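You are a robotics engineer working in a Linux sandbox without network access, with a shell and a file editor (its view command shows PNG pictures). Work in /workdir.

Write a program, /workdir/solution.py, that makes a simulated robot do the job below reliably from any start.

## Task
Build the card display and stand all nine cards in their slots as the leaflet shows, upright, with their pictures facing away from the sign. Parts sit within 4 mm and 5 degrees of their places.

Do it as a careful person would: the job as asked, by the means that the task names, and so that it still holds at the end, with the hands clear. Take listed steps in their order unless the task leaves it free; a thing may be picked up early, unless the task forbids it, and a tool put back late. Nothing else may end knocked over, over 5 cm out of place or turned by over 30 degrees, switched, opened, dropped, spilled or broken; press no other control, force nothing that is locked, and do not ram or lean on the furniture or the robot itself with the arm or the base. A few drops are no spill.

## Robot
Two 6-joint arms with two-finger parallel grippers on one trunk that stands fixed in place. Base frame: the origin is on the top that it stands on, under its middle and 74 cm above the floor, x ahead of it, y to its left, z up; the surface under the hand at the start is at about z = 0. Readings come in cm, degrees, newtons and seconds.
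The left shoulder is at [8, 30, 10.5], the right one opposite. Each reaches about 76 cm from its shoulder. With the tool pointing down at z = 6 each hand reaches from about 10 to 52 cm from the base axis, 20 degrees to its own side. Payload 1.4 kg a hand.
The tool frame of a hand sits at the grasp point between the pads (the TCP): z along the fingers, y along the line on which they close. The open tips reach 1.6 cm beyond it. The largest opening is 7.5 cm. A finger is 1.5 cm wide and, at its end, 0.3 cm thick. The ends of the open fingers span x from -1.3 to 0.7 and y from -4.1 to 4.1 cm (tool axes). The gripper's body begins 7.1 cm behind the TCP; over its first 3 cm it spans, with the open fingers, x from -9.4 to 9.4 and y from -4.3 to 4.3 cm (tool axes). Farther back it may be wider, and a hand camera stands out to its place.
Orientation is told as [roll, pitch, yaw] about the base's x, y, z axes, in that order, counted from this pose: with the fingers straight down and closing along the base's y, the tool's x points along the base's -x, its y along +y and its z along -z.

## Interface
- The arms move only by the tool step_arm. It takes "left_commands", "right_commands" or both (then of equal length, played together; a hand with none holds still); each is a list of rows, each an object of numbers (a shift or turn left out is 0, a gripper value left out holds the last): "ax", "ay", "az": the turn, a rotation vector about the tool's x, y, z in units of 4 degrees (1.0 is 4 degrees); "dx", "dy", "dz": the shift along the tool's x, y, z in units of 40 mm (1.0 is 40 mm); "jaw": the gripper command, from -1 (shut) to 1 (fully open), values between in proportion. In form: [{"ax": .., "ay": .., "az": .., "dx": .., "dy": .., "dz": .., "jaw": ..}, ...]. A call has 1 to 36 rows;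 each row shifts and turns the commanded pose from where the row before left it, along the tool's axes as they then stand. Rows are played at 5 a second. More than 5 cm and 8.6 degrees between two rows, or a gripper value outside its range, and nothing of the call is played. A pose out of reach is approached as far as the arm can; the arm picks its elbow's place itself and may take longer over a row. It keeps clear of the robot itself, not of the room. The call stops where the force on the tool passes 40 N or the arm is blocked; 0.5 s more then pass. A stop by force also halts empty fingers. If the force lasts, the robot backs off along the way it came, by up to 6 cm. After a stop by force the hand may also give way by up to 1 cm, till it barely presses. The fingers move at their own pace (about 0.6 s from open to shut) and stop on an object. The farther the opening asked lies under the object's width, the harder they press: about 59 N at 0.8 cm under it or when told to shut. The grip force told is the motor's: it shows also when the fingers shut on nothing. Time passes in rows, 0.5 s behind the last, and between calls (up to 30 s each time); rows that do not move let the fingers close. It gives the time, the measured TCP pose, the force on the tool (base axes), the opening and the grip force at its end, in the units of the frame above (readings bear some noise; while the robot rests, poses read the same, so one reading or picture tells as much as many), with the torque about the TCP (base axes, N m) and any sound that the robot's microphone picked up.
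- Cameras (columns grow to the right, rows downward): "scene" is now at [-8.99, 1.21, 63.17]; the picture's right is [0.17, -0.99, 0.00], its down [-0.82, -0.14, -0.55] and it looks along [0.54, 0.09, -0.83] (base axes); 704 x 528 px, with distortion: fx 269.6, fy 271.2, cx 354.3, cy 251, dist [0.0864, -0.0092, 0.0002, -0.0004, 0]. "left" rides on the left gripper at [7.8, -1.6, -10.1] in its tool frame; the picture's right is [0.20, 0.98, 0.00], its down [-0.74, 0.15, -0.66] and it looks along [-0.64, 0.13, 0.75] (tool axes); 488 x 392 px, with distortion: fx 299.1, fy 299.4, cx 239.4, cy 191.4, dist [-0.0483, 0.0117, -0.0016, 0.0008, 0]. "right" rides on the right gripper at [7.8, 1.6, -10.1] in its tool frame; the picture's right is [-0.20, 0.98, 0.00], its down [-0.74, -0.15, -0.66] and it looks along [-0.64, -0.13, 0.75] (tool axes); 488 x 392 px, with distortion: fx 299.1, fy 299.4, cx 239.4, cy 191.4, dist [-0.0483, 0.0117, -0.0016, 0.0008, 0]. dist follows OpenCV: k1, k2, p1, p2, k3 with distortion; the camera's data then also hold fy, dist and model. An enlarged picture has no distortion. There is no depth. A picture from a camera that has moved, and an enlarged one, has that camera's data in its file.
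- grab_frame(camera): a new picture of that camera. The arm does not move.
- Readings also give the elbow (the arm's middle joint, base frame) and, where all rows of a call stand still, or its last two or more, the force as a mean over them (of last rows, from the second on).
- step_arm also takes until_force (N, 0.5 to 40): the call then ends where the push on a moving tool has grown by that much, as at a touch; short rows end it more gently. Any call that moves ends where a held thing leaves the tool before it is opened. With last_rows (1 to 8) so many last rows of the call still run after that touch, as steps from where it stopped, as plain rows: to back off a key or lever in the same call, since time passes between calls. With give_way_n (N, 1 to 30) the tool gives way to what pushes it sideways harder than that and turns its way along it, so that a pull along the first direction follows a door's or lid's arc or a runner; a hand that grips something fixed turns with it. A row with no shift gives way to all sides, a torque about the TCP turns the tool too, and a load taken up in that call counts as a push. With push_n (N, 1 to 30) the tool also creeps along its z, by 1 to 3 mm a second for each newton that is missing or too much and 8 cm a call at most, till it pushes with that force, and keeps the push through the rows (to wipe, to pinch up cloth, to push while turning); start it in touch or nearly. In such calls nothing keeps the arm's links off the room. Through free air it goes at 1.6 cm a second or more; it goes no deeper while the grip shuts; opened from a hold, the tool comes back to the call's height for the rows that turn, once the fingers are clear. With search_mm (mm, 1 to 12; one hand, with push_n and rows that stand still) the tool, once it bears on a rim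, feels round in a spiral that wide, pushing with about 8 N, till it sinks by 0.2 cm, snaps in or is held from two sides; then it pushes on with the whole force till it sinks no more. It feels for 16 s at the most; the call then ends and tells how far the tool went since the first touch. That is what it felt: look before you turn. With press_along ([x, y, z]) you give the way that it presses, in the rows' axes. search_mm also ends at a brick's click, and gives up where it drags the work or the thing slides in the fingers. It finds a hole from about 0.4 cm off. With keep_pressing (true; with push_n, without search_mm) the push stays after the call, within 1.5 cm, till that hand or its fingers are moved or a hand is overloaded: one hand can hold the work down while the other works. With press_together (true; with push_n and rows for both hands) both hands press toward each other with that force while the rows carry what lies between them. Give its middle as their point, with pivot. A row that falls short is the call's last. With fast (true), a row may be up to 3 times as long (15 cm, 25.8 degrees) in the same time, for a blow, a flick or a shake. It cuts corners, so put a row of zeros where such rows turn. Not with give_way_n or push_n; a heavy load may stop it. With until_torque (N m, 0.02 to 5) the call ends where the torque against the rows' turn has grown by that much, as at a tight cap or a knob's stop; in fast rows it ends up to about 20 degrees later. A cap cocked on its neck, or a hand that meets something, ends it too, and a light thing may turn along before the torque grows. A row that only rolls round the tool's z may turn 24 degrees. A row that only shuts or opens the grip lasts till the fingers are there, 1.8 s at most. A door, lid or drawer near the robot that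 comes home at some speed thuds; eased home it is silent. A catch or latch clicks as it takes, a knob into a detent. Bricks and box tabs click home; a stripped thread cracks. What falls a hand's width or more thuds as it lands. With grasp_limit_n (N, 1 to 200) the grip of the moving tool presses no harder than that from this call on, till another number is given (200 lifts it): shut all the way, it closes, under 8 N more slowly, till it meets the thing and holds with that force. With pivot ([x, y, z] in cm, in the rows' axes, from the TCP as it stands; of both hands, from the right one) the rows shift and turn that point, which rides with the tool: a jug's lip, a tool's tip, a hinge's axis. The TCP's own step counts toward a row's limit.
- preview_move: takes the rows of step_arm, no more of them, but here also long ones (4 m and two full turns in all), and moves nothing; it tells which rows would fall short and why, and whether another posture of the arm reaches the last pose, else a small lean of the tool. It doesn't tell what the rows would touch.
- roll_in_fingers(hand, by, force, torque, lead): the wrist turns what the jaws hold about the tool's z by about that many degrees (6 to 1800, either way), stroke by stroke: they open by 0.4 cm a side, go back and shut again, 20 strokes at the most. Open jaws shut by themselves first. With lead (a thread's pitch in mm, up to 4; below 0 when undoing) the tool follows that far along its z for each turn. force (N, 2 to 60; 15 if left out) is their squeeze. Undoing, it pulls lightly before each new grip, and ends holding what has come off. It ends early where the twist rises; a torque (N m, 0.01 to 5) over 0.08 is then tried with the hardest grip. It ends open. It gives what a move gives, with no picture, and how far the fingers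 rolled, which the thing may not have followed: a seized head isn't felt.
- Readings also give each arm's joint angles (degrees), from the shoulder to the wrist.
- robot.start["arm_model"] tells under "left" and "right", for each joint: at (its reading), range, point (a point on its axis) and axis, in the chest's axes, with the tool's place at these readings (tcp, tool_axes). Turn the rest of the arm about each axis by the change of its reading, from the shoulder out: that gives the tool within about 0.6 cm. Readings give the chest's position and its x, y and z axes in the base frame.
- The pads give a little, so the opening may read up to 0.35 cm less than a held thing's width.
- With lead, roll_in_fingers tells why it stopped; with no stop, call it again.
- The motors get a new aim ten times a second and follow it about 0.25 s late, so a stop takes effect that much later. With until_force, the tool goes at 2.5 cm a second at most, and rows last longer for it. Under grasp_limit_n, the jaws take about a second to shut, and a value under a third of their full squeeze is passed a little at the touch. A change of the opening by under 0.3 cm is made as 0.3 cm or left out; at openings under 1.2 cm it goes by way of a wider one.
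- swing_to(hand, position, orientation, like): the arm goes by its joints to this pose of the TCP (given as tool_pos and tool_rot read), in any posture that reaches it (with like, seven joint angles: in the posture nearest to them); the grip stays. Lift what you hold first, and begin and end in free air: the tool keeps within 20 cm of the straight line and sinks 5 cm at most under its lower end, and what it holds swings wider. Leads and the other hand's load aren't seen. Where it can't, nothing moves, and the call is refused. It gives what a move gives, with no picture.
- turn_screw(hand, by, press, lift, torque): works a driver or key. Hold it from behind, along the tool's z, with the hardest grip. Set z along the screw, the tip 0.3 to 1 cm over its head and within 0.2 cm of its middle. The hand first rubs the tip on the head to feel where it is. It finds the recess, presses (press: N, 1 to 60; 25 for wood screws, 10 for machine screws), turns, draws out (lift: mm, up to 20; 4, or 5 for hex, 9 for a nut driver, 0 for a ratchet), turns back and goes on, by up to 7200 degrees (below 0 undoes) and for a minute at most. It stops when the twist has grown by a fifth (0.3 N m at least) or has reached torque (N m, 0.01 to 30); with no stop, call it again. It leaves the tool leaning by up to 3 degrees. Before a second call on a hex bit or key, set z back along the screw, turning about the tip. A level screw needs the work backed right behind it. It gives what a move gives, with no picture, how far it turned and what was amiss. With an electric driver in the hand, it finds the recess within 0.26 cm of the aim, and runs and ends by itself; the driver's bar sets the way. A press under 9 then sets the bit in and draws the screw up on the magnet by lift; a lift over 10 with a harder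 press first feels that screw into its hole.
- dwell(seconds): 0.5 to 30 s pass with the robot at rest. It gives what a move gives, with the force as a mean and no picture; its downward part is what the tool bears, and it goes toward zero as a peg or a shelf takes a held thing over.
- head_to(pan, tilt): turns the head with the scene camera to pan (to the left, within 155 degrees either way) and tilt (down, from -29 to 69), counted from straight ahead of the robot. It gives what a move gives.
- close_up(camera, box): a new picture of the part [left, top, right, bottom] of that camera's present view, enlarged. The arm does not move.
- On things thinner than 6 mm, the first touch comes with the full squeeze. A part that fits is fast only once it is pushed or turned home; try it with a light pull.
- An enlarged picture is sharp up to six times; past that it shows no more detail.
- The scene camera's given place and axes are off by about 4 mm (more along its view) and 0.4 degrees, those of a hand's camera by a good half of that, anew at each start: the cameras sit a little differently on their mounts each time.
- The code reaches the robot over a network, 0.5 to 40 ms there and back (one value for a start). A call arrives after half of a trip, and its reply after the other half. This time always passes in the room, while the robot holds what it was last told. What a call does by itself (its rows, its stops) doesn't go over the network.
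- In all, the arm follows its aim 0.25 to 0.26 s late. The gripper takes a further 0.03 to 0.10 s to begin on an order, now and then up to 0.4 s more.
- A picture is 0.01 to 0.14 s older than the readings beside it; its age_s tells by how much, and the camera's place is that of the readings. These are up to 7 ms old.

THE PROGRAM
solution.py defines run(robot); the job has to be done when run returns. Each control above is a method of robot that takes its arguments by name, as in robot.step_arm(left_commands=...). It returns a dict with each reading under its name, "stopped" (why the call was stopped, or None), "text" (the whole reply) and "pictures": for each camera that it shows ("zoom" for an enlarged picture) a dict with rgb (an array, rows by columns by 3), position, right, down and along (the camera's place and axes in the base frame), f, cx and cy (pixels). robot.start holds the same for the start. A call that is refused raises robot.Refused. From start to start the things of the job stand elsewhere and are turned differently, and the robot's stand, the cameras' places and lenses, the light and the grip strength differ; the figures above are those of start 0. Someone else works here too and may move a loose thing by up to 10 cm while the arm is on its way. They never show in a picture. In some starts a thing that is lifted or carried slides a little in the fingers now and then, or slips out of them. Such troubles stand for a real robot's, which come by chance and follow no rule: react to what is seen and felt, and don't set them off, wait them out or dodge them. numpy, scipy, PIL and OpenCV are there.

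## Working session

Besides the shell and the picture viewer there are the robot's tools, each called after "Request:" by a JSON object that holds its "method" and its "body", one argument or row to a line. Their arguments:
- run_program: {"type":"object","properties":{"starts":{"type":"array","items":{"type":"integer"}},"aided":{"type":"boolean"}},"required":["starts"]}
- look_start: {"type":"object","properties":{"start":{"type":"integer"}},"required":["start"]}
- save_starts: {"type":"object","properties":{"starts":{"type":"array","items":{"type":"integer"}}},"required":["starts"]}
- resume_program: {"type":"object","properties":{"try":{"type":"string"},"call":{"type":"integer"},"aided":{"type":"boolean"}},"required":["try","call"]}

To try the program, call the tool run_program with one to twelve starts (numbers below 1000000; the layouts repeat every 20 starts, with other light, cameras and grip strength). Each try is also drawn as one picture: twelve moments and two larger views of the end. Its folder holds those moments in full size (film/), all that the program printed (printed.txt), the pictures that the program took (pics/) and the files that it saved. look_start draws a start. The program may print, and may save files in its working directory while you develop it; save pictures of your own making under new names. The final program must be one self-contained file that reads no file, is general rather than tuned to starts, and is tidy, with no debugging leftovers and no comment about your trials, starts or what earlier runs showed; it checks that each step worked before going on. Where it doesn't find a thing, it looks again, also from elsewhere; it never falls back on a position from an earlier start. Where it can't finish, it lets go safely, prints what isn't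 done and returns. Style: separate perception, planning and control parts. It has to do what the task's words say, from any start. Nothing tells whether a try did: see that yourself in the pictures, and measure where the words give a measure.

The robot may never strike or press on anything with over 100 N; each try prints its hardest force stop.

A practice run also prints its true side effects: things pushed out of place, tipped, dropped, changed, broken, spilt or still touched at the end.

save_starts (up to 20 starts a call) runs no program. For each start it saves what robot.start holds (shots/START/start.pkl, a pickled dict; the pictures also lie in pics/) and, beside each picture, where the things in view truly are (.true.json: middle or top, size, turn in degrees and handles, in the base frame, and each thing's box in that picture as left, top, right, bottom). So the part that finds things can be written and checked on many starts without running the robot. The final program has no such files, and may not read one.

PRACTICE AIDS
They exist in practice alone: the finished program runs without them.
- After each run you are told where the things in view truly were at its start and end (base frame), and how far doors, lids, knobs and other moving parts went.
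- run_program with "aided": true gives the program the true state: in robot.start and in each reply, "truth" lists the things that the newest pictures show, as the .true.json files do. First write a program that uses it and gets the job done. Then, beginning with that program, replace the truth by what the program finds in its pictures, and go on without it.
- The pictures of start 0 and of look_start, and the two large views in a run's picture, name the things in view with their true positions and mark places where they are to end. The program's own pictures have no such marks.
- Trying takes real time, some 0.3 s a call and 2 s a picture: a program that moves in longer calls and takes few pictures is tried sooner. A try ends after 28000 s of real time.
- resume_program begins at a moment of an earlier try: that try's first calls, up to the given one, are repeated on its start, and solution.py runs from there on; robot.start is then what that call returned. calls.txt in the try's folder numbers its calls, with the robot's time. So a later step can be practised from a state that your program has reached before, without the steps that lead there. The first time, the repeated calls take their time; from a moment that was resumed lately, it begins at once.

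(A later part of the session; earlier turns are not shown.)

View /workdir/view/a.png

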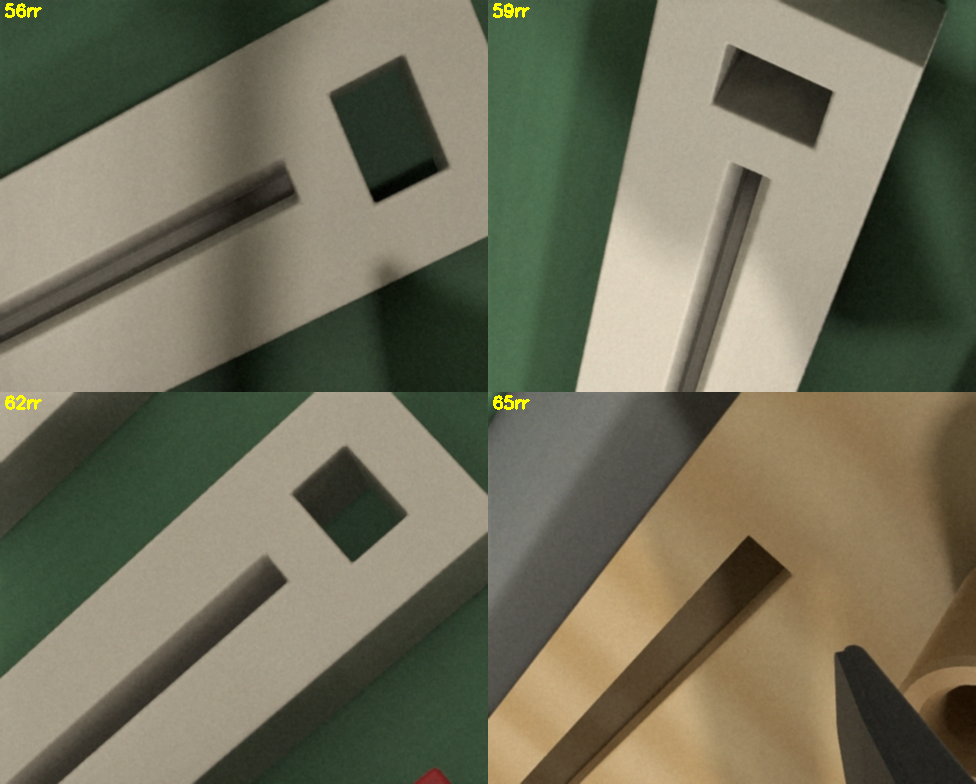

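```bash
cd /workdir; cat src/30_kinematics.py src/40_perception.py
```

```text
# ======================================================================================
# Kinematics
# ======================================================================================

TOOL_DOWN = np.diag([-1.0, 1.0, -1.0])
MOVING_JOINTS = [0, 1, 3, 4, 5, 6]
SQUARE = np.array([0.0, 0.0, 90.0, 0.0, 90.0, 0.0])   # upper arm upright, tool level
ELBOW_BACK = -32.0                                    # the elbow stays about over its mount
SWEEP = (-40.0, 105.0)                                # the arms turn only over the table in front
OPEN = 7.5


def read_pose(position, angles):
    result = pose(position)
    result[:3, :3] = Rotation.from_euler("xyz", angles, degrees=True).as_matrix() @ TOOL_DOWN
    return result


def pose_angles(p):
    return Rotation.from_matrix(p[:3, :3] @ TOOL_DOWN).as_euler("xyz", degrees=True)


class Chain:
    """An arm as its motors see it. All methods take stacks."""

    def __init__(self, start, hand):
        model, chest = start["arm_model"][hand], np.array(start["chest position"])
        at = np.array(model["at"])[MOVING_JOINTS]
        self.low, self.high = np.array(model["range"])[MOVING_JOINTS].T
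        self.low[1] = ELBOW_BACK
        self.low[0], self.high[0] = sorted(np.multiply(SWEEP, -1 if hand == "left" else 1))
        moved, points, axes = np.eye(4), [], []
        for point, axis, change in zip(np.array(model["point"])[MOVING_JOINTS] + chest,
                                       unit(np.array(model["axis"])[MOVING_JOINTS]), SQUARE - at):
            points.append(transform(moved, point[None])[0])
            axes.append(moved[:3, :3] @ axis)
            moved = moved @ pose(point) @ pose(turn=axis * change * DEG) @ pose(-point)
        tcp = transform(moved, (model["tcp"] + chest)[None])[0]
        wrist = np.array([points[4][0], points[4][1], points[5][2]])
        self.signs = np.sign([axes[0][2], axes[1][1], axes[2][1], axes[3][1], axes[4][2], axes[5][0]])
        self.foot = np.array([points[0][0], points[0][1], points[1][2]])
        self.shoulder = points[1][0] - points[0][0]
        self.upper_arm = points[2][2] - points[1][2]
        ahead, _, up = points[3] - points[2]
        self.forearm, self.forearm_rise = np.hypot(ahead, up), np.arctan2(up, ahead)
        self.wrist_link = wrist[0] - points[3][0]
        self.tool_ahead, self.tool_below = tcp[0] - wrist[0], wrist[2] - tcp[2]

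    def links(self, joints):
        """Frames of the shoulder, elbow, wrist and tool, and the joints' points and axes."""
        a = np.moveaxis((np.asarray(joints, float) - SQUARE) * self.signs * DEG, -1, 0)[..., None]
        out, side = np.cos(a[0]) * X + np.sin(a[0]) * Y, np.cos(a[0]) * Y - np.sin(a[0]) * X
        pitches = np.cumsum(a[1:4], 0)
        ahead, up = np.cos(pitches) * out - np.sin(pitches) * Z, np.sin(pitches) * out + np.cos(pitches) * Z
        shoulder = self.foot + self.shoulder * out
        elbow = shoulder + self.upper_arm * up[0]
        pitch = elbow + self.forearm * (np.cos(self.forearm_rise) * ahead[1] + np.sin(self.forearm_rise) * up[1])
        wrist = pitch + self.wrist_link * ahead[2]
        z = np.cos(a[4]) * ahead[2] + np.sin(a[4]) * side
        x = -np.cos(a[5]) * up[2] - np.sin(a[5]) * np.cross(z, up[2])
        frames = [from_axes(ahead[k], side, up[k], origin) for k, origin in enumerate((shoulder, elbow, pitch))]
        frames.append(from_axes(x, np.cross(z, x), z, wrist + self.tool_ahead * z + self.tool_below * x))
        points = np.stack(np.broadcast_arrays(self.foot, shoulder, elbow, pitch, wrist, wrist), -2)
        axes = np.stack(np.broadcast_arrays(Z, side, side, side, up[2], z), -2) * self.signs[:, None]
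        return frames, points, axes

    def tool(self, joints):
        return self.links(joints)[0][-1]

    def solve(self, tool):
        """Joint angles for a tool pose, elbow up; NaN where it is out of reach."""
        x, z = tool[..., :3, 0], tool[..., :3, 2]
        wrist = tool[..., :3, 3] - self.tool_ahead * z - self.tool_below * x - self.foot
        out = unit(wrist * [1, 1, 0])
        side = np.cross(Z, out)
        sideways = np.sum(z * side, -1)
        ahead = unit(z - sideways[..., None] * side)
        up = np.cross(ahead, side)
        pitch = np.arctan2(-ahead[..., 2], np.sum(ahead * out, -1))
        roll = np.arctan2(-np.sum(x * np.cross(z, up), -1), -np.sum(x * up, -1))
        reach = wrist - self.wrist_link * ahead
        r, h = np.sum(reach * out, -1) - self.shoulder, reach[..., 2]
        cosine = (r * r + h * h - self.upper_arm ** 2 - self.forearm ** 2) / (2 * self.upper_arm * self.forearm)
        bend = np.arccos(np.where(np.abs(cosine) < 1, cosine, np.nan))
        lean = np.arctan2(r, h) - np.arctan2(self.forearm * np.sin(bend), self.upper_arm + self.forearm * cosine)
        elbow = bend + self.forearm_rise - np.pi / 2
        angles = [np.arctan2(out[..., 1], out[..., 0]), lean, elbow, pitch - lean - elbow,
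                  np.arcsin(np.clip(sideways, -1, 1)), roll]
        return np.stack(angles, -1) / DEG * self.signs + SQUARE

    def slack(self, joints):
        """Degrees left to the nearest joint limit, or to a stretched elbow."""
        stretched = SQUARE[2] - 90 + self.forearm_rise / DEG + 10
        room = np.minimum(joints - self.low, self.high - joints).min(-1)
        return np.nan_to_num(np.minimum(room, joints[..., 2] - stretched), nan=-90)

    def rates(self, joints):
        """The tool's (turn, shift) in the world for one degree of each joint."""
        frames, points, axes = self.links(joints)
        return np.vstack([axes.T, np.cross(axes, frames[-1][:3, 3] - points).T]) * DEG


def balls(a, b, count, radius):
    return np.c_[line(a, b, count), np.full(count, radius)]


FINGER_TIP, FINGER_ROOT = 1.6, -6.6
FINGER_OUTLINE = [(FINGER_TIP, 0.7, -0.7), (0.0, 0.8, -1.8), (-2.0, 0.9, -3.5), (-4.0, 1.0, -5.6),
                  (-5.4, 1.1, -7.8), (FINGER_ROOT, 1.2, -9.4)]       # z, and x of both edges


def finger_thickness(z):
    return np.interp(z, [FINGER_ROOT, FINGER_TIP], [2.4, 0.3])


def finger_balls(opening):
    rows = []
    heights, fronts, backs = np.array(FINGER_OUTLINE[::-1]).T
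    for z in (1.4, 0.7, 0.0, -0.9, -1.9, -3.0, -4.3, -5.8):
        radius = finger_thickness(z) / 2 + 0.05
        front, back = np.interp(z, heights, fronts) - radius, np.interp(z, heights, backs) + radius
        for y in (-opening / 2 - radius, opening / 2 + radius):
            rows.append(balls((front, y, z), (back, y, z), 2 + int((front - back) / 1.9), radius))
    return np.vstack(rows)


def link_balls(camera_side):
    """Balls that cover the upper arm, the forearm, the wrist and the gripper's body."""
    camera = (8.8, 1.9 * camera_side, -11.2)
    gripper = [balls((0.2, y, -8.1), (-8.5, y, -8.1), 6, 1.2) for y in (-3.2, 0, 3.2)]
    gripper += [balls((-4.4, 0, -11.5), (-4.4, 0, -18), 3, 3.3), balls((-8.3, 0, -10.6), (-8.3, 0, -10.6), 1, 2.0),
                balls((0, 0.5 * camera_side, -12.5), camera, 5, 0.8), balls(camera, camera, 1, 1.8)]
    return [balls((0, 0, 5), (0, 0, 26.4), 6, 4.2),
            np.vstack([balls((0, 0, 0), (1, 0, 4), 2, 5.0), balls((6, 0, 6), (24.5, 0, 6), 6, 3.9)]),
            np.vstack([balls((0, 0, 0), (2, 0, 3), 2, 4.3), balls((7, 0, 5.5), (7, 0, 7.5), 2, 4.2)]),
            np.vstack(gripper)]


# ======================================================================================
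# Perception
# ======================================================================================

def spread(tilt, yaw, across, up):
    """Standard deviations of a pose: degrees about x and y, and z; cm along x and y, and z."""
    return np.array([tilt * DEG, tilt * DEG, yaw * DEG, across, across, up])


class Frame:
    """A pose relative to a parent, with six unknowns in the filter."""

    def __init__(self, world, name, parent, local, shape=None):
        self.name, self.parent, self.local, self.shape = name, parent, local, shape
        self.known = True
        self.unknowns = slice(6 * len(world.frames), 6 * len(world.frames) + 6)
        world.frames.append(self)

    def pose(self):
        return self.parent.pose() @ self.local if self.parent else self.local

    def twists(self):
        """The world twist that each unknown gives to this frame."""
        return adjoint(self.pose())

    def nudge(self, change):
        self.local = self.local @ pose(change[3:], change[:3])

    def lineage(self):
        return [self] + (self.parent.lineage() if self.parent else [])


class Joints(Frame):
    """Six errors of an arm's joint readings. Several of these add up in one arm."""

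    def __init__(self, world, name, parent, arm):
        super().__init__(world, name, parent, np.zeros(6))
        self.arm = arm

    def pose(self):
        return self.arm.true_tool(self.arm.joints)

    def twists(self):
        _, points, axes = self.arm.chain.links(self.arm.joints + self.arm.offsets())
        return adjoint(self.arm.mount.pose()) @ np.vstack([axes.T, np.cross(points, axes).T]) * DEG

    def nudge(self, change):
        self.local = self.local + change


class ArmModel:
    """Where an arm truly is, given its readings."""

    def __init__(self, world, start, hand):
        self.world, self.hand, self.chain = world, hand, Chain(start, hand)
        read = read_pose(start[hand + "_tool_pos"], start[hand + "_tool_rot"])
        self.joints, self.opening = self.chain.solve(read), OPEN
        self.given_camera = inverse(read) @ camera_pose(start["pictures"][hand])
        self.lens, self.balance = Lens(start["pictures"][hand]), np.ones(3)
        self.links = link_balls(np.sign(self.given_camera[1, 3]))
        self.mount = world.add(hand + " mount", None, np.eye(4), spread(0.4, 0.01, 1.2, 0.8))
        self.zeros = Joints(world, hand + " zeros", self.mount, self)
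        self.tool = Joints(world, hand + " play", self.zeros, self)
        world.doubt(self.zeros, np.array([1, 1, 1.5, 3, 3, 3]))
        world.doubt(self.tool, JOINT_PLAY)
        self.camera = world.add(hand + " camera", self.tool, self.given_camera, spread(0.2, 0.2, 0.15, 0.25))

    def offsets(self):
        return self.zeros.local + self.tool.local

    def true_tool(self, joints):
        return self.mount.local @ self.chain.tool(joints + self.offsets())

    def solve(self, tool):
        """The readings that bring the tool truly to this pose."""
        return self.chain.solve(inverse(self.mount.local) @ tool) - self.offsets()

    def moved_to(self, joints):
        """The part of the error that changes with posture is forgotten as the arm moves on."""
        way = np.abs(joints - self.joints).max()
        self.joints = joints
        if way > 0.15:
            keep = 0.97 * np.exp(-way / 30)
            self.tool.local = self.tool.local * keep
            self.world.fade(self.tool, keep, JOINT_PLAY)

    def balls(self, joints, opening):
        """Balls (x, y, z, radius) in the world that cover the arm; the fingers' come last."""
        frames = self.chain.links(joints + self.offsets())[0]
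        parts = self.links + [finger_balls(opening)]
        centres = np.concatenate([transform(self.mount.local @ frame, part[:, :3])
                                  for frame, part in zip(frames + frames[-1:], parts)], -2)
        return centres, np.concatenate(parts)[:, 3]

    def finger_planes(self):
        """The fingers and the plate behind them as convex solids in the tool frame."""
        solids = []
        for side in (-1, 1):
            corners = [(x, side * (self.opening / 2 + out), z) for z, *edges in FINGER_OUTLINE[::5]
                       for x in edges for out in (0, finger_thickness(z))]
            solids.append(np.unique(ConvexHull(corners).equations.round(6), axis=0))
        plate = [(x, y, z) for x in (-9.6, 1.5) for y in (-7, 7) for z in (-10, -6.4)]
        return solids + [np.unique(ConvexHull(plate).equations.round(6), axis=0)]


JOINT_PLAY = np.array([0.06, 0.08, 0.1, 0.12, 0.12, 0.15])
MOST_FRAMES = 32


class World:
    """All frames, and one covariance over their unknowns."""

    def __init__(self, start):
        self.frames = []
        self.covariance = np.zeros((6 * MOST_FRAMES, 6 * MOST_FRAMES))
        self.arms = {hand: ArmModel(self, start, hand) for hand in ("left", "right")}

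    def add(self, name, parent, local, deviations, shape=None):
        frame = Frame(self, name, parent, local, shape)
        self.doubt(frame, deviations)
        return frame

    def things(self):
        return [frame for frame in self.frames if frame.shape and all(member.known for member in frame.lineage())]

    def family(self, root):
        return [frame for frame in self.frames if frame.shape and frame.known | (frame is root) and root in frame.lineage()]

    def doubt(self, frame, deviations):
        """Forget what was learnt about a frame."""
        self.fade(frame, 0.0, deviations)

    def fade(self, frame, keep, deviations):
        self.covariance[frame.unknowns] *= keep
        self.covariance[:, frame.unknowns] *= keep
        self.loosen(frame, deviations * np.sqrt(1 - keep * keep))

    def loosen(self, frame, deviations):
        self.covariance[frame.unknowns, frame.unknowns] += np.diag(deviations ** 2)

    def attach(self, frame, parent, local, deviations):
        frame.parent, frame.local = parent, local
        self.doubt(frame, deviations)

    def twists(self, frame):
        result = np.zeros((6, len(self.covariance)))
        for member in frame.lineage():
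            result[:, member.unknowns] = member.twists()
        return result

    def deviations(self, frame, reference):
        """How well the frame is known relative to another, along its own axes."""
        relative = adjoint(inverse(frame.pose())) @ (self.twists(frame) - self.twists(reference))
        return np.sqrt(np.diag(relative @ self.covariance @ relative.T))

    def snapshot(self):
        return [frame.local for frame in self.frames], self.covariance.copy()

    def restore(self, snapshot, change=None):
        for frame, local in zip(self.frames, snapshot[0]):
            frame.local = local
            if change is not None:
                frame.nudge(change[frame.unknowns])
        self.covariance = snapshot[1].copy()

    def boxes(self, things):
        """The things' boxes, as world poses and half sizes."""
        return (np.concatenate([thing.pose() @ thing.shape.boxes for thing in things] + [np.zeros((0, 4, 4))]),
                np.concatenate([thing.shape.halves for thing in things] + [np.zeros((0, 3))]))


def camera_pose(picture):
    result = from_axes(*(np.array(picture[key], float) for key in ("right", "down", "along", "position")))
    return pose(result[:3, 3], turn_of(result))


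class Lens:
    def __init__(self, picture):
        self.focal = np.array([picture["f"], picture.get("fy", picture["f"])])
        self.centre = np.array([picture["cx"], picture["cy"]])
        self.distortion = np.array(picture.get("dist", np.zeros(5)))
        self.size = np.array(picture["rgb"].shape[1::-1])
< truncated lines 322-423 >
... camera is arm.camera else sum(map(len, arm.links))
        hidden |= hidden_by_balls(eye, points, centres[:count], radii[:count] + 0.2)
    return hidden


def outline_edges(shape, eye):
    """The edges of a shape, and the outlines of its round pieces as seen from the eye."""
    edges = [shape.edges]
    for x, y, bottom, top, radius, top_radius in shape.tubes:
        towards = (eye - (x, y, 0)) * (1, 1, 0)
        share = min(radius / np.linalg.norm(towards), 0.9)
        for side in (-1, 1):
            out = share * unit(towards) + side * np.sqrt(1 - share ** 2) * np.cross(Z, unit(towards))
            a, b = (x, y, bottom) + radius * out, (x, y, top) + top_radius * out
            edges.append(np.r_[a, b, unit(out + 0.05 * unit(towards)), unit(out - 0.05 * unit(towards)),
                               PAINTS.index(shape.paint), 0, 1][None])
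    return np.vstack(edges)


class Samples:
    """Points on the edges that a view should show, each with a direction across its edge.

    That direction points into the part along an outline, and to the brighter face along a
    crease or the rim of a hole (signed). Pixels, rates and weights are filled in by place().
    """

    def __init__(self, world, view, things, spacing):
        self.view, self.things = view, things
        camera = view.camera.pose()
        rows = [self.on_thing(thing, camera, spacing) for thing in things]
        self.owner = np.repeat(np.arange(len(things)), [len(row) for row in rows])
        self.rows = np.vstack(rows)
        self.place(world)
        keep = view.inside(self.pixels) & ~hidden_by_arms(world, view.camera, self.points)
        blockers = world.things()
        poses, halves = world.boxes(blockers)
        box_owner = np.repeat(np.arange(len(blockers)), [len(b.shape.boxes) for b in blockers])
        owner = np.array([blockers.index(thing) for thing in things])[self.owner[keep]]
        own = owner[:, None] == box_owner
        nearer = self.points[keep] + 0.3 * unit(camera[:3, 3] - self.points[keep])
        keep[keep] = ~((hidden_by_boxes(camera[:3, 3], self.lifted[keep], poses, halves) & own)
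                       | (hidden_by_boxes(camera[:3, 3], nearer, poses, halves + 0.06) & ~own)).any(1)
        self.rows, self.owner = self.rows[keep], self.owner[keep]
        self.paint, self.signed, self.weight = self.rows[:, 12].astype(int), self.rows[:, 13] > 0, self.rows[:, 14]
        self.place(world)

    def on_thing(self, thing, camera, spacing):
        to_camera = inverse(camera) @ thing.pose()
        eye = inverse(to_camera)[:3, 3]
        edges = outline_edges(thing.shape, eye)
        edges = edges[edges[:, 14] > 0]
        depth = np.maximum(transform(to_camera, (edges[:, :3] + edges[:, 3:6]) / 2)[:, 2], 6)
        sight = unit(eye - (edges[:, :3] + edges[:, 3:6]) / 2)
        pixels = np.linalg.norm(np.cross(edges[:, 3:6] - edges[:, :3], sight), axis=1) * self.view.focal[0] / depth
        counts = np.where(pixels > 3, np.ceil(pixels / np.maximum(spacing, np.sqrt(pixels) / 2)), 0).astype(int)
        share = np.concatenate([(np.arange(count) + 0.5) / count for count in counts] + [[]])
        edges = np.repeat(edges, counts, 0)
        a, b, face, other, paint, hole, weight = np.split(edges, [3, 6, 9, 12, 13, 14], 1)
        points = a + share[:, None] * (b - a)
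        sight = unit(eye - points)
        facing, other_facing = (np.sum(sight * f, 1, keepdims=True) for f in (face, other))
        crease = (np.minimum(facing, other_facing) > 0.05) & (hole == 0)
        up = thing.pose()[2, :3]
        brighter = (face - other) @ up[:, None]
        signed = (crease & (np.abs(brighter) > 0.6)) | (hole == 1)
        shaded = np.where((brighter > 0) | (hole > 0), other, face)
        inward = np.where(crease | (hole > 0), -shaded, -unit(face + other))
        weight = weight * np.where(crease & ~signed, 0.3, 1.0)
        seen = np.where(hole > 0, facing > 0.15, np.maximum(facing, other_facing) > 0)[:, 0]
        lift = 0.02 * np.where(hole > 0, face, face + other)
        return np.c_[points, unit(b - a), inward, lift, paint, signed, weight][seen]

    def place(self, world):
        """Where the samples fall in the picture, and how the unknowns shift them across their edges."""
        poses = np.array([thing.pose() for thing in self.things])[self.owner]
        self.points, along, inward, lift = (np.einsum("nij,nj->ni", poses[:, :3, :3], self.rows[:, k:k + 3])
                                            for k in (0, 3, 6, 9))
        self.points += poses[:, :3, 3]
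        self.lifted = self.points + lift
        to_camera = inverse(self.view.camera.pose())
        self.pixels = self.view.project(transform(to_camera, self.points))
        slopes = np.stack([self.view.project(transform(to_camera, self.points + 0.01 * axis)) - self.pixels
                           for axis in (X, Y, Z)], -1) / 0.01
        self.along = unit(np.einsum("nij,nj->ni", slopes, along))
        across = self.along[:, ::-1] * (1, -1)
        self.across = across * np.where(np.einsum("ni,nij,nj->n", across, slopes, inward) < 0, -1, 1)[:, None]
        gradient = np.einsum("ni,nij->nj", self.across, slopes)
        self.per_twist = np.c_[np.cross(self.points, gradient), gradient]

    def rates(self, world):
        camera = world.twists(self.view.camera)
        result = np.zeros((len(self.rows), camera.shape[1]))
        for number, thing in enumerate(self.things):
            result[self.owner == number] = self.per_twist[self.owner == number] @ (world.twists(thing) - camera)
        return result

    def profiles(self, reach, step):
        """Offsets across the edges, the contrast there, and how much it looks like the edge sought."""
        extra = round(2 / step)
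        offsets = np.arange(-round(reach / step) - extra, round(reach / step) + extra + 1) * step
        track = self.pixels[:, None] + offsets[:, None] * self.across[:, None]
        colours = sum(self.view.colours(track + k * self.along[:, None]) for k in (-1.2, 0, 1.2)) / 3
        half = extra // 2
        inner, outer = colours[:, extra + half:-extra + half], colours[:, extra - half:-extra - half]
        change = inner - outer
        contrast = np.where(self.signed[:, None], change.mean(-1), np.sqrt((change ** 2).mean(-1)))
        level = np.sqrt((inner + outer).mean(-1) / 2 + 20)
        match = likeness(colours[:, 2 * extra:], self.paint[:, None])
        strength = np.tanh(np.maximum(contrast, 0) / (1.3 * level)) * (0.3 + 0.7 * match)
        return offsets[extra:-extra], contrast, strength * self.view.inside(track[:, extra:-extra], 1)

    def candidates(self, reach):
        """For each sample the edges nearby, to a fraction of a pixel, and their strengths."""
        offsets, contrast, strength = self.profiles(reach, 0.5)
        before, here, after = contrast[:, :-2], contrast[:, 1:-1], contrast[:, 2:]
        peak = (here > before) & (here >= after)
        fraction = 0.5 * (before - after) / np.minimum(before - 2 * here + after, -1e-6)
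        return offsets[1:-1] + 0.5 * np.where(peak, fraction, 0), np.where(peak, strength[:, 1:-1], 0)


def search_modes(samples, rates, state, reach, random):
    """Try many states, in ever closer rounds, for the one that lays the samples on edges."""
    offsets, _, strength = samples.profiles(reach, 1.0)
    chosen = random.permutation(len(rates))[:260]
    rates, strength, weight = rates[chosen], strength[chosen], samples.weight[chosen]
    rows, best = np.arange(len(chosen)), np.zeros((1, rates.shape[1]))
    for width, blur in ((0.45, 0.16), (0.25, 0.1), (0.12, 0.06), (0.06, 0.03), (0.03, 0.0), (0.015, 0.0)):
        blur = max(1.0, blur * reach)
        cone = -0.5 * np.abs(np.arange(-int(2 * blur), int(2 * blur) + 1)) / blur
        field = np.maximum(ndimage.grey_dilation(strength, structure=0.7 * cone[None]), 0) - 0.5 * strength.mean()
        scatter = np.linalg.inv(np.eye(rates.shape[1]) / 2 + rates.T @ rates / len(rates) / (width * reach) ** 2)
        tries = np.repeat(best, 2400 // len(best), 0)
        steps = random.standard_normal(tries.shape) * random.uniform(0.15, 0.8, (len(tries), 1))
        tries = np.vstack([best, tries + steps @ np.linalg.cholesky(scatter).T])
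        columns = np.clip(np.rint(tries @ rates.T - offsets[0]), 0, len(offsets) - 1).astype(int)
        score = field[rows, columns] @ weight / weight.sum() - 0.004 * np.sum((tries + state) ** 2, 1)
        best = tries[np.argsort(-score)[:12]]
    return best[0]


def refine_modes(samples, rates, state, tolerances):
    """Robust least squares on the nearest edges. Gives the step and the information gained."""
    offsets, strength = samples.candidates(2 + 2 * tolerances[0])
    rows, step = np.arange(len(rates)), np.zeros(rates.shape[1])
    trust = samples.weight * min(1.0, 70 / samples.weight.sum()) / 0.35 ** 2
    for tolerance in np.repeat(tolerances, 2):
        misses = offsets - (rates @ step)[:, None]
        merit = strength / (1 + (misses / tolerance) ** 2) ** 2
        nearest = merit.argmax(1)
        weight = trust * merit[rows, nearest]
        information = rates.T @ (rates * weight[:, None])
        step += np.linalg.solve(information + np.eye(len(step)),
                                rates.T @ (weight * misses[rows, nearest]) - state - step)
    return step, information


class Fit:
    """How well each thing's edges were found in a view."""

    def __init__(self, samples, surprise):
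        offsets, strength = samples.candidates(2.0)
        found = np.minimum((strength * (np.abs(offsets) < 1.0)).max(1, initial=0) / 0.5, 1)
        sure = samples.weight * (samples.weight > 0.4)
        self.amount = {thing: sure[samples.owner == k].sum() for k, thing in enumerate(samples.things)}
        self.share = {thing: (sure * found)[samples.owner == k].sum() / max(self.amount[thing], 1e-6)
                      for k, thing in enumerate(samples.things)}
        self.total, self.overall, self.surprise = sure.sum(), (sure * found).sum() / max(sure.sum(), 1e-6), surprise
        self.good = self.total >= 12 and self.overall > 0.55 and surprise < 6


def fit_view(world, view, things, seed=0):
    """Correct the world by the edges of these things in a view; leave it alone if they aren't found."""
    random, before = np.random.default_rng(seed), world.snapshot()
    samples = Samples(world, view, things, 5.0)
    if len(samples.rows) < 12:
        return Fit(samples, 0.0)
    values, vectors = np.linalg.eigh(world.covariance)
    root = vectors * np.sqrt(np.maximum(values, 0))
    _, sizes, modes = np.linalg.svd(samples.rates(world) @ root / np.sqrt(len(samples.rows)), full_matrices=False)
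    modes = root @ modes[:max(1, np.sum(sizes > 0.01))].T
    state, reach = np.zeros(modes.shape[1]), min(3.5 * np.linalg.norm(sizes), 45.0)
    while reach > 2.5:
        state += search_modes(samples, samples.rates(world) @ modes, state, reach + 2, random)
        world.restore(before, modes @ state)
        samples, reach = Samples(world, view, things, 5.0), reach / 3 if reach > 14 else 0
        if len(samples.rows) < 12:
            world.restore(before)
            return Fit(samples, 0.0)
    for tolerances in ((2.5, 1.6), (1.2, 0.8)):
        step, information = refine_modes(samples, samples.rates(world) @ modes, state, tolerances)
        state += step
        world.restore(before, modes @ state)
        samples.place(world)
    fit = Fit(samples, np.sqrt(max(state @ state - len(state), 0)))
    if fit.good:
        world.covariance -= modes @ (np.eye(len(state)) - np.linalg.inv(np.eye(len(state)) + information)) @ modes.T
    else:
        world.restore(before)
    return fit



SEARCH_X, SEARCH_Y = np.arange(-10.0, 105.0), np.arange(-80.0, 60.0)


def colour_search(world, view, root, things, count):
    """Where on the table the colours in a view suggest these things, kept as they are about their root."""
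    to_camera, to_root = inverse(view.camera.pose()), inverse(root.pose())
    spots = np.vstack([np.c_[transform(to_root @ thing.pose(), thing.shape.spots[:, :3]), thing.shape.spots[:, 3:]]
                       for thing in things])
    spots[:, 2] = np.round(spots[:, 2])
    cells = np.stack(np.meshgrid(SEARCH_X, SEARCH_Y, indexing="ij"), -1).reshape(-1, 2)
    others = [thing for thing in world.things() if thing not in things]
    covered = {paint: view.covered_by(world, [thing for thing in others
                                              if likeness(np.array(COLOURS[thing.shape.paint]), int(paint)) > 0.03])
               for paint in np.unique(spots[:, 3])}
    maps = {}
    for height, paint in np.unique(spots[:, 2:4], axis=0):
        pixels = view.project(transform(to_camera, np.c_[cells, np.full(len(cells), height)]))
        shown = view.shows(pixels, covered[paint])
        match = np.zeros(len(cells), np.float32)
        match[shown] = likeness(view.colours(pixels[None, shown])[0], int(paint)) - 0.3
        match = cv2.dilate(match.reshape(len(SEARCH_X), -1), np.ones((2, 2))) if height > 5 else match
        maps[height, paint] = np.pad(match.reshape(len(SEARCH_X), -1), 40)
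    yaws = np.arange(0, 360, 5) * DEG
    scores = np.zeros((len(yaws), len(SEARCH_X), len(SEARCH_Y)), np.float32)
    for score, yaw in zip(scores, yaws):
        steps = np.rint(transform(pose(turn=yaw * Z), spots[:, :3])[:, :2]).astype(int) + 40
        for (i, j), (height, paint, weight) in zip(steps, spots[:, 2:]):
            score += weight * maps[height, paint][i:i + len(SEARCH_X), j:j + len(SEARCH_Y)]
    scores = ndimage.gaussian_filter(scores, 0.6, mode="wrap") / (0.7 * np.maximum(spots[:, 4], 0).sum())
    peaks = np.argwhere((scores == ndimage.maximum_filter(scores, (7, 5, 5), mode="wrap")) & (scores > 0.12))
    peaks = peaks[np.argsort(-scores[tuple(peaks.T)])[:count]]
    return [(pose((SEARCH_X[i], SEARCH_Y[j], root.pose()[2, 3]), yaws[k] * Z), scores[k, i, j]) for k, i, j in peaks]


def locate(world, view, root, count=4):
    """Look for a thing that may be anywhere on the table. Gives the best fit, and the colours' best guess."""
    things = world.family(root)
    guesses = colour_search(world, view, root, things, count)
    before, parent, known = world.snapshot(), root.parent, root.known
    root.known = True
    best, best_state, best_merit = None, None, 0.0
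    for guess, score in guesses:
        if score < 0.6 * guesses[0][1]:
            break
        world.attach(root, None, guess, spread(0.03 + root.shape.margin, 3.5, 1.2, 0.03))
        fit = fit_view(world, view, things)
        merit = fit.total * (fit.overall - 0.45)
        if fit.good and fit.total > 60 and fit.overall > 0.6 and merit > best_merit:
            best, best_state, best_merit = fit, world.snapshot(), merit
        world.restore(before)
    root.parent, root.known = (None, True) if best else (parent, known)
    world.restore(best_state or before)
    return best, guesses[0][0] if guesses else None
```

```bash
cd /workdir; cat src/50_planning.py src/60_control.py src/70_task.py
```

```text
# ======================================================================================
# Planning
# ======================================================================================

LEVERS = np.array([1.0, 1.0, 0.8, 0.5, 0.4, 0.3])     # about how many cm a degree of each joint sweeps
TRUNK = balls((0, 0, 0), (-4, 0, 60), 16, 5.5)
TRAVEL_GAP, LEAST_GAP, LEAST_SLACK = 1.3, 0.15, 1.5


class Room:
    """All that one arm has to keep clear of."""

    def __init__(self, world, arm, ignore=(), other_arm=True):
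        self.arm = arm
        things = [thing for thing in world.things() if thing not in ignore and arm.tool not in thing.lineage()]
        self.poses, self.halves = world.boxes(things)
        self.halves += np.repeat([t.shape.margin for t in things], [len(t.shape.boxes) for t in things])[:, None]
        feet = [balls(each.chain.foot * (1, 1, 0.3), each.chain.foot, 2, 6.0) for each in world.arms.values()]
        self.rounds = np.vstack([TRUNK] + feet)
        for each in world.arms.values():
            if each is not arm and other_arm:
                self.add_arm(each, each.joints, each.opening)

    def add_arm(self, arm, joints, opening):
        centres, radii = arm.balls(joints, opening)
        count = sum(map(len, arm.links))
        keep = (np.arange(len(radii)) < count) | (np.arange(len(radii)) % 2 == 0)
        rows = np.concatenate([centres, np.broadcast_to(radii[:, None] + 1.2, centres.shape[:-1] + (1,))], -1)
        self.rounds = np.vstack([self.rounds, rows[..., keep, :].reshape(-1, 4)])

    def add_shape(self, shape, where):
        self.poses = np.concatenate([self.poses, where @ shape.boxes])
        self.halves = np.concatenate([self.halves, shape.halves])

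    def distances(self, centres, radii, rounds=True):
        """How far each ball is from the nearest thing, or from the table top."""
        points = centres.reshape(-1, 3).astype(np.float32)
        result = points[:, 2].copy()
        to_box = inverse(self.poses).astype(np.float32)
        turns, shifts = to_box[:, :3, :3].transpose(2, 1, 0).reshape(3, -1), to_box[:, :3, 3].T.ravel()
        halves, middles = self.halves.T.ravel().astype(np.float32), self.rounds[:, :3].T.astype(np.float32)
        for first in range(0, len(points), 2000):
            some, nearest = points[first:first + 2000], result[first:first + 2000]
            beyond = np.maximum(np.abs(some @ turns + shifts) - halves, 0).reshape(len(some), 3, -1)
            np.minimum(nearest, np.sqrt(np.einsum("nik,nik->nk", beyond, beyond).min(1, initial=1e6)), out=nearest)
            if rounds:
                squares = (some * some).sum(1)[:, None] - 2 * some @ middles + (middles * middles).sum(0)
                np.minimum(nearest, (np.sqrt(np.abs(squares)) - self.rounds[:, 3].astype(np.float32)).min(1), out=nearest)
        return result.reshape(centres.shape[:-1]) - radii

    def gaps(self, joints, opening, load=None):
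        """The arm's least distance from everything in each posture, with the part that it carries."""
        centres, radii = self.arm.balls(joints, opening)
        upper = len(self.arm.links[0])
        hand = sum(map(len, self.arm.links[:3]))
        radii = radii + np.where(np.arange(len(radii)) < hand, 0.6, 0.0)
        if load is not None:
            centres = np.concatenate([centres, transform(self.arm.true_tool(joints), load)], -2)
            radii = np.r_[radii, np.full(len(load), 0.15)]
        folded = np.linalg.norm(centres[:, hand:, None] - centres[:, None, :upper], axis=-1).min(-1)
        return np.minimum.reduce([self.distances(centres[:, upper:], radii[upper:]).min(-1),
                                  self.distances(centres[:, :upper], radii[:upper], rounds=False).min(-1),
                                  (folded - radii[hand:] - radii[0]).min(-1)])


def close_to_home(arm, postures):
    """Walls are not modelled, so the hand goes no farther out than the work itself makes it."""
    tools = arm.true_tool(postures)
    return np.linalg.norm(tools[..., :2, 3] - arm.chain.foot[:2], axis=-1) < 56


def joint_line(a, b, step):
    return line(a, b, 2 + int(np.linalg.norm((b - a) * LEVERS) / step))


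class Router:
    """Finds a way through the room from one posture to another."""

    def __init__(self, room, opening, load=None):
        self.room, self.opening, self.load = room, opening, load
        self.random = np.random.default_rng(0)

    def free(self, a, b):
        """The gap that is asked for narrows towards the way's ends, where things are close."""
        postures = joint_line(a, b, 1.2)
        from_ends = np.linalg.norm((postures[:, None] - self.ends) * LEVERS, axis=-1)
        wanted = np.minimum(TRAVEL_GAP, (self.end_gaps - 0.1 + 0.12 * from_ends).min(1))
        return all(np.all(self.room.gaps(postures[some], self.opening, self.load) > wanted[some])
                   for some in (slice(2, None, 5), np.arange(len(postures)) % 5 != 2) if len(postures[some]))

    def route(self, start, goal, tries=500):
        self.ends = np.array([start, goal])
        self.end_gaps = self.room.gaps(self.ends, self.opening, self.load)
        if self.free(start, goal):
            return [start, goal]
        trees = [[(start, None)], [(goal, None)]]
        chain = self.room.arm.chain
        for attempt in range(tries):
            grown, other = trees[attempt % 2], trees[1 - attempt % 2]
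            middle = start + (goal - start) * self.random.choice([0, 1, self.random.uniform()])
            scatter = self.random.uniform(3, 15 + attempt / 8) * self.random.standard_normal(6) / np.sqrt(LEVERS)
            aim = np.clip(middle + scatter - np.abs(scatter[1]) * np.eye(6)[1], chain.low + 3, chain.high - 3)
            if chain.slack(aim) > 0 and close_to_home(self.room.arm, aim) and self.grow(grown, aim) and self.grow(other, aim):
                halves = [self.branch(tree) for tree in trees]
                return self.shortened(halves[0][::-1] + halves[1][1:])
        return None

    def grow(self, tree, aim):
        distances = [np.linalg.norm((posture - aim) * LEVERS) for posture, _ in tree]
        for nearest in np.argsort(distances)[:2]:
            if self.free(tree[nearest][0], aim):
                tree.append((aim, nearest))
                return True
        return False

    @staticmethod
    def branch(tree):
        postures, index = [], len(tree) - 1
        while index is not None:
            posture, index = tree[index]
            postures.append(posture)
        return postures

    def shortened(self, way):
        for _ in range(3):
            index = 1
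            while index < len(way) - 1:
                before, corner, after = way[index - 1:index + 2]
                if self.free(before, after):
                    del way[index]
                    continue
                pulled = corner + self.random.uniform(0.2, 0.6, 6) * ((before + after) / 2 - corner)
                if self.free(before, pulled) and self.free(pulled, after):
                    way[index] = pulled
                index += 1
        return way


def finger_opening(shape):
    """How far the fingers open round a part."""
    return min(shape.thickness + 2.0, OPEN)


class Station:
    """A place where a part is taken or left: its pose, and the rise that frees it."""

    def __init__(self, where, rise):
        self.where, self.rise = where, rise


def rate_station(room, shape, station, grips):
    """For each grip its best merit at a station, the tool's pose there, and the way off with open fingers."""
    arm, opening = room.arm, finger_opening(shape)
    tools = (station.where @ shape.turns[:, None] @ grips).reshape(-1, 4, 4)
    lifted = shifted(tools, station.rise * Z)
    slack = np.minimum(arm.chain.slack(arm.solve(tools)), arm.chain.slack(arm.solve(lifted)))
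    ranks = np.argsort(np.argsort(-np.minimum(slack, 30).reshape(len(shape.turns), -1), 0), 0).ravel()
    chosen = np.flatnonzero((slack > LEAST_SLACK) & (ranks < 12))
    gap, exits = np.full(len(tools), -9.0), np.zeros((len(tools), 3))
    gap[chosen] = room.gaps(arm.solve(tools[chosen]), opening)
    chosen = chosen[gap[chosen] > LEAST_GAP]
    for share in (0.5, 1.0):
        postures = arm.solve(shifted(tools[chosen], share * station.rise * Z))
        gap[chosen] = np.minimum(gap[chosen], room.gaps(postures, shape.thickness))
    chosen = chosen[gap[chosen] > LEAST_GAP]
    best = np.full(len(chosen), -9.0)
    back = -tools[chosen, :3, 2]
    for way in (back, unit(back + Z), unit(back * (1, 1, 0.1))):
        postures = [arm.solve(shifted(tools[chosen], length * way)) for length in (2, 4)]
        reached = arm.chain.slack(postures[1]) > LEAST_SLACK
        gaps = [room.gaps(np.nan_to_num(each), opening) for each in postures]
        rating = np.where(reached, np.minimum(np.minimum(*gaps), 0.9), -9.0)
        exits[chosen[rating > best + 0.1]] = 4 * way[rating > best + 0.1]
        best = np.where(rating > best + 0.1, rating, best)
    gap[chosen] = np.minimum(gap[chosen], best + 0.1)
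    merit = np.where(gap > LEAST_GAP, -0.25 / np.maximum(gap, 0.1) - 2.0 / np.clip(slack, 1, 15), -np.inf)
    pick = merit.reshape(len(shape.turns), -1).argmax(0) * len(grips) + np.arange(len(grips))
    return merit[pick], tools[pick], exits[pick], gap[pick], slack[pick]


def viewpoints(room, target, distances, random, count, ceiling=0.0):
    """Free postures from which the arm's camera has the target in the open part of its picture."""
    arm, tries = room.arm, 30000
    rise, around = np.arcsin(random.uniform(0.2, 1, tries)), random.uniform(0, 2 * np.pi, tries)
    back = np.c_[np.cos(rise) * np.cos(around), np.cos(rise) * np.sin(around), np.sin(rise)]
    right = unit(np.cross(back, random.standard_normal((tries, 3))))
    cameras = from_axes(right, np.cross(right, back), -back, target + back * random.uniform(*distances, (tries, 1)))
    cameras = cameras @ pose(turn=np.c_[random.uniform(-24, -10, tries), random.uniform(-12, 12, tries),
                                        np.zeros(tries)] * DEG)
    postures = arm.solve(cameras @ inverse(arm.camera.local))
    postures = postures[arm.chain.slack(postures) > 6]
    postures = postures[close_to_home(arm, postures)]
    centres, radii = arm.balls(postures, arm.opening)
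    upper = len(arm.links[0])
    lowest = (centres[:, upper:, 2] - radii[upper:]).min(1)
    postures = postures[(lowest > ceiling) & ((postures[:, 1] < 15) | (ceiling == 0))][:4 * count]
    return postures[room.gaps(postures, arm.opening) > 2.0][:count]


def gain_of_view(world, arm, posture, things, matter):
    """How much surer a picture from this posture would make us of what matters (rows of unknowns)."""
    now, arm.joints = arm.joints, posture
    samples = Samples(world, Sight(arm), things, 9.0)
    rates = samples.rates(world) if len(samples.rows) > 8 else np.zeros((0, len(world.covariance)))
    arm.joints = now
    if not len(rates):
        return 0.0
    weight = samples.weight * min(1.0, 40 / samples.weight.sum()) / 0.5 ** 2
    rates = np.linalg.qr(rates * np.sqrt(weight)[:, None], mode="r")
    covariance = world.covariance.copy()
    covariance[arm.tool.unknowns], covariance[:, arm.tool.unknowns] = 0, 0
    covariance[arm.tool.unknowns, arm.tool.unknowns] = np.diag(JOINT_PLAY ** 2)
    cross = matter @ covariance @ rates.T
    before = np.eye(len(matter)) + matter @ covariance @ matter.T
    after = before - cross @ np.linalg.solve(np.eye(len(rates)) + rates @ covariance @ rates.T, cross.T)
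    return 0.5 * (np.linalg.slogdet(before)[1] - np.linalg.slogdet(after)[1])


# ======================================================================================
# Control
# ======================================================================================

JOINT_LAG = np.array([0.155, 0.5, 0.33, 0.22, 0.235, 0.21])    # how far friction holds each joint back
ROW_SHIFT, ROW_TURN, MOST_ROWS = 4.0, 4 * DEG, 36


class Driver:
    """Sends the arms through postures, and keeps the world's model up with the readings."""

    def __init__(self, robot, world):
        self.robot, self.world = robot, world
        self.commands = {arm: arm.joints for arm in world.arms.values()}
        self.reply = robot.start

    def note(self, reply):
        self.reply = reply
        for hand, arm in self.world.arms.items():
            arm.moved_to(arm.chain.solve(read_pose(reply[hand + "_tool_pos"], reply[hand + "_tool_rot"])))
            arm.opening = reply[hand + "_width"]
        return reply

    def picture(self, arm, box=None):
        if box is None:
            picture = self.robot.grab_frame(camera=arm.hand)["pictures"][arm.hand]
        else:
            picture = self.robot.close_up(camera=arm.hand, box=box)["pictures"]["zoom"]
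        arm.joints = arm.chain.solve(camera_pose(picture) @ inverse(arm.given_camera))
        return picture

    def play(self, arm, postures, opening=None, **options):
        """One row for each posture. Tells why the robot stopped, if it did."""
        for first in range(0, len(postures), MOST_ROWS):
            some = np.vstack([self.commands[arm], postures[first:first + MOST_ROWS]])
            tools = arm.chain.tool(some)
            steps = inverse(tools[:-1]) @ tools[1:]
            rows = [dict(zip(("dx", "dy", "dz", "ax", "ay", "az"), map(float, row)))
                    for row in np.c_[steps[:, :3, 3] / ROW_SHIFT, turn_of(steps) / ROW_TURN]]
            if opening is not None:
                rows[0]["jaw"] = float(np.clip(2 * opening / OPEN - 1, -1, 1))
            reply = self.note(self.robot.step_arm(**{arm.hand + "_commands": rows}, **options))
            self.commands[arm] = arm.joints if reply["stopped"] else some[-1]
            if reply["stopped"]:
                return reply["stopped"]
        return None

    def anchor(self, arm):
        """In free air: name the pose outright, so that the rows that follow start from a known command."""
        tool = arm.chain.tool(arm.joints)
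        self.commands[arm] = arm.joints
        self.note(self.robot.swing_to(hand=arm.hand, position=tool[:3, 3].tolist(),
                                      orientation=pose_angles(tool).tolist()))

    def follow(self, arm, way, speed=1.0):
        """Along straight joint moves, slowing down at each corner."""
        postures, start = [], self.commands[arm]
        for corner in way:
            tools = arm.chain.tool(line(start, corner, 21))
            steps = inverse(tools[:-1]) @ tools[1:]
            pace = max(np.linalg.norm(steps[:, :3, 3], axis=1).max() / 3.0,
                       np.linalg.norm(turn_of(steps), axis=1).max() / (5.3 * DEG))
            share = np.linspace(0, 1, 2 + int(20 * pace / speed))[1:, None]
            postures += list(start + (corner - start) * share * share * (3 - 2 * share))
            start = corner
        return self.play(arm, postures + [start])

    def set_fingers(self, arm, opening, **options):
        return self.play(arm, [self.commands[arm]], opening, **options)


# ======================================================================================
# The task
# ======================================================================================

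class Trouble(Exception):
    """A step did not work."""


RAISED = np.array([0.0, -15.0, 80.0, 40.0, 90.0, 0.0])       # well above everything on the table
TALLEST = 27.0
SCAN_POINTS = sorted(itertools.product((45, 65, 25), (-12, -42, 18)), key=lambda p: abs(p[0] - 45) + abs(p[1] + 12))


class Bench:
    """The things on the table, and the looking that keeps them known."""

    def __init__(self, robot):
        self.world = world = World(robot.start)
        self.driver = Driver(robot, world)
        self.left, self.right = world.arms["left"], world.arms["right"]
        self.random = np.random.default_rng(0)
        self.base, self.white_tray, self.green_tray, self.leaflet = self.roots = [
            world.add(name, None, np.eye(4), np.zeros(6), shape)
            for name, shape in (("base", base_shape()), ("white tray", white_tray_shape()),
                                ("green tray", green_tray_shape()), ("leaflet", leaflet_shape()))]
        for root in self.roots:
            root.known = False
        held, lying = spread(0.5, 0.4, 0.04, 0.02), spread(0.05, 0.5, 0.15, 0.02)
        self.sides = [world.add("side", self.white_tray, pose((*place, TRAY_FLOOR)), held, side_shape())
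                      for place in SIDE_HOLDERS]
        self.posts = [world.add("post", self.white_tray, pose((*place, TRAY_FLOOR)), held, post_shape())
                      for place in POST_HOLDERS]
        self.cards = [world.add(paint + " card", self.white_tray, pose((*place, CARD_HOLDER_FLOOR)), held, card_shape(paint))
                      for place, paint in zip(CARD_HOLDERS, PACKED_CARDS)]
        self.shelves = [world.add("shelf", self.green_tray, pose((0, y, TRAY_FLOOR)), lying, shelf_shape())
                        for y in SHELF_PLACES]
        self.sign = world.add("sign", self.green_tray, pose((0, SIGN_PLACE, TRAY_FLOOR)), lying, sign_shape())

    def other(self, arm):
        return self.left if arm is self.right else self.right

    def load(self, arm):
        """Points on what the arm carries, in its tool's frame."""
        carried = [transform(thing.local, thing.shape.skin) for thing in self.world.things() if thing.parent is arm.tool]
        return np.vstack(carried) if carried else None

    def go(self, arm, posture, speed=1.0):
        way = Router(Room(self.world, arm), arm.opening, self.load(arm)).route(arm.joints, posture)
        if way is None:
            raise Trouble(f"the {arm.hand} arm finds no way")
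        stopped = self.driver.follow(arm, way[1:], speed)
        if stopped:
            raise Trouble(f"the {arm.hand} arm was stopped: {stopped}")

    def look(self, arm, box=None):
        """Take a picture, and fit all that is known to it."""
        view = View(self.world, arm, self.driver.picture(arm, box))
        fits = {root: fit_view(self.world, view, self.world.family(root)) for root in self.roots[:3] if root.known}
        return view, fits

    def look_from_above(self, arm, point):
        options = viewpoints(Room(self.world, arm), np.r_[point, 2.0], (32, 55), self.random, 40, TALLEST)
        if not len(options):
            return None
        back = unit((arm.true_tool(options) @ arm.camera.local)[:, :3, 3] - np.r_[point, 2.0])
        self.go(arm, options[np.argmax(back[:, 2] - 0.002 * np.linalg.norm((options - arm.joints) * LEVERS, axis=1)
                                       + self.random.uniform(0, 0.15, len(options)))])
        return self.look(arm)[0]

    def survey(self):
        """Raise the arms, then find the base, the trays and the leaflet from high above."""
        for arm in self.world.arms.values():
            self.driver.follow(arm, [(RAISED + arm.joints) / 2 - (0, 0, 0, 0, 0, 0), RAISED])
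            self.driver.anchor(arm)
        for arm in (self.right, self.left, self.right):
            for point in SCAN_POINTS:
                view = self.look_from_above(arm, point)
                for root in self.roots:
                    if view and not root.known and (root is self.base or self.base.known):
                        locate(self.world, view, root)
                if all(root.known for root in self.roots):
                    return
            self.go(arm, RAISED)
        raise Trouble("not found: " + ", ".join(root.name for root in self.roots if not root.known))

    def look_for(self, arm, point, matter, distances, things=None, ceiling=0.0, room=None):
        """Go where a picture tells most about what matters."""
        options = viewpoints(room or Room(self.world, arm), point, distances, self.random, 14, ceiling)
        gains = [gain_of_view(self.world, arm, option, things or self.world.things(), matter)
                 - 0.002 * np.linalg.norm((option - arm.joints) * LEVERS) for option in options]
        if gains:
            self.go(arm, options[np.argmax(gains)])
        return bool(gains)

    def calibrate(self, arm, points):
        """Learn the errors of the arm's readings from pictures out of many postures."""
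        every = np.eye(len(self.world.covariance))
        matter = np.vstack([every[arm.zeros.unknowns] / 0.05, every[arm.mount.unknowns] / spread(0.03, 0.03, 0.03, 0.03)[:, None],
                            every[arm.camera.unknowns] / spread(0.03, 0.03, 0.02, 0.02)[:, None]])
        for count, point in enumerate(points):
            if self.look_for(arm, point, matter, (18, 50), ceiling=(TALLEST, 22, 14, 8)[min(count, 3)]):
                self.look(arm)
```

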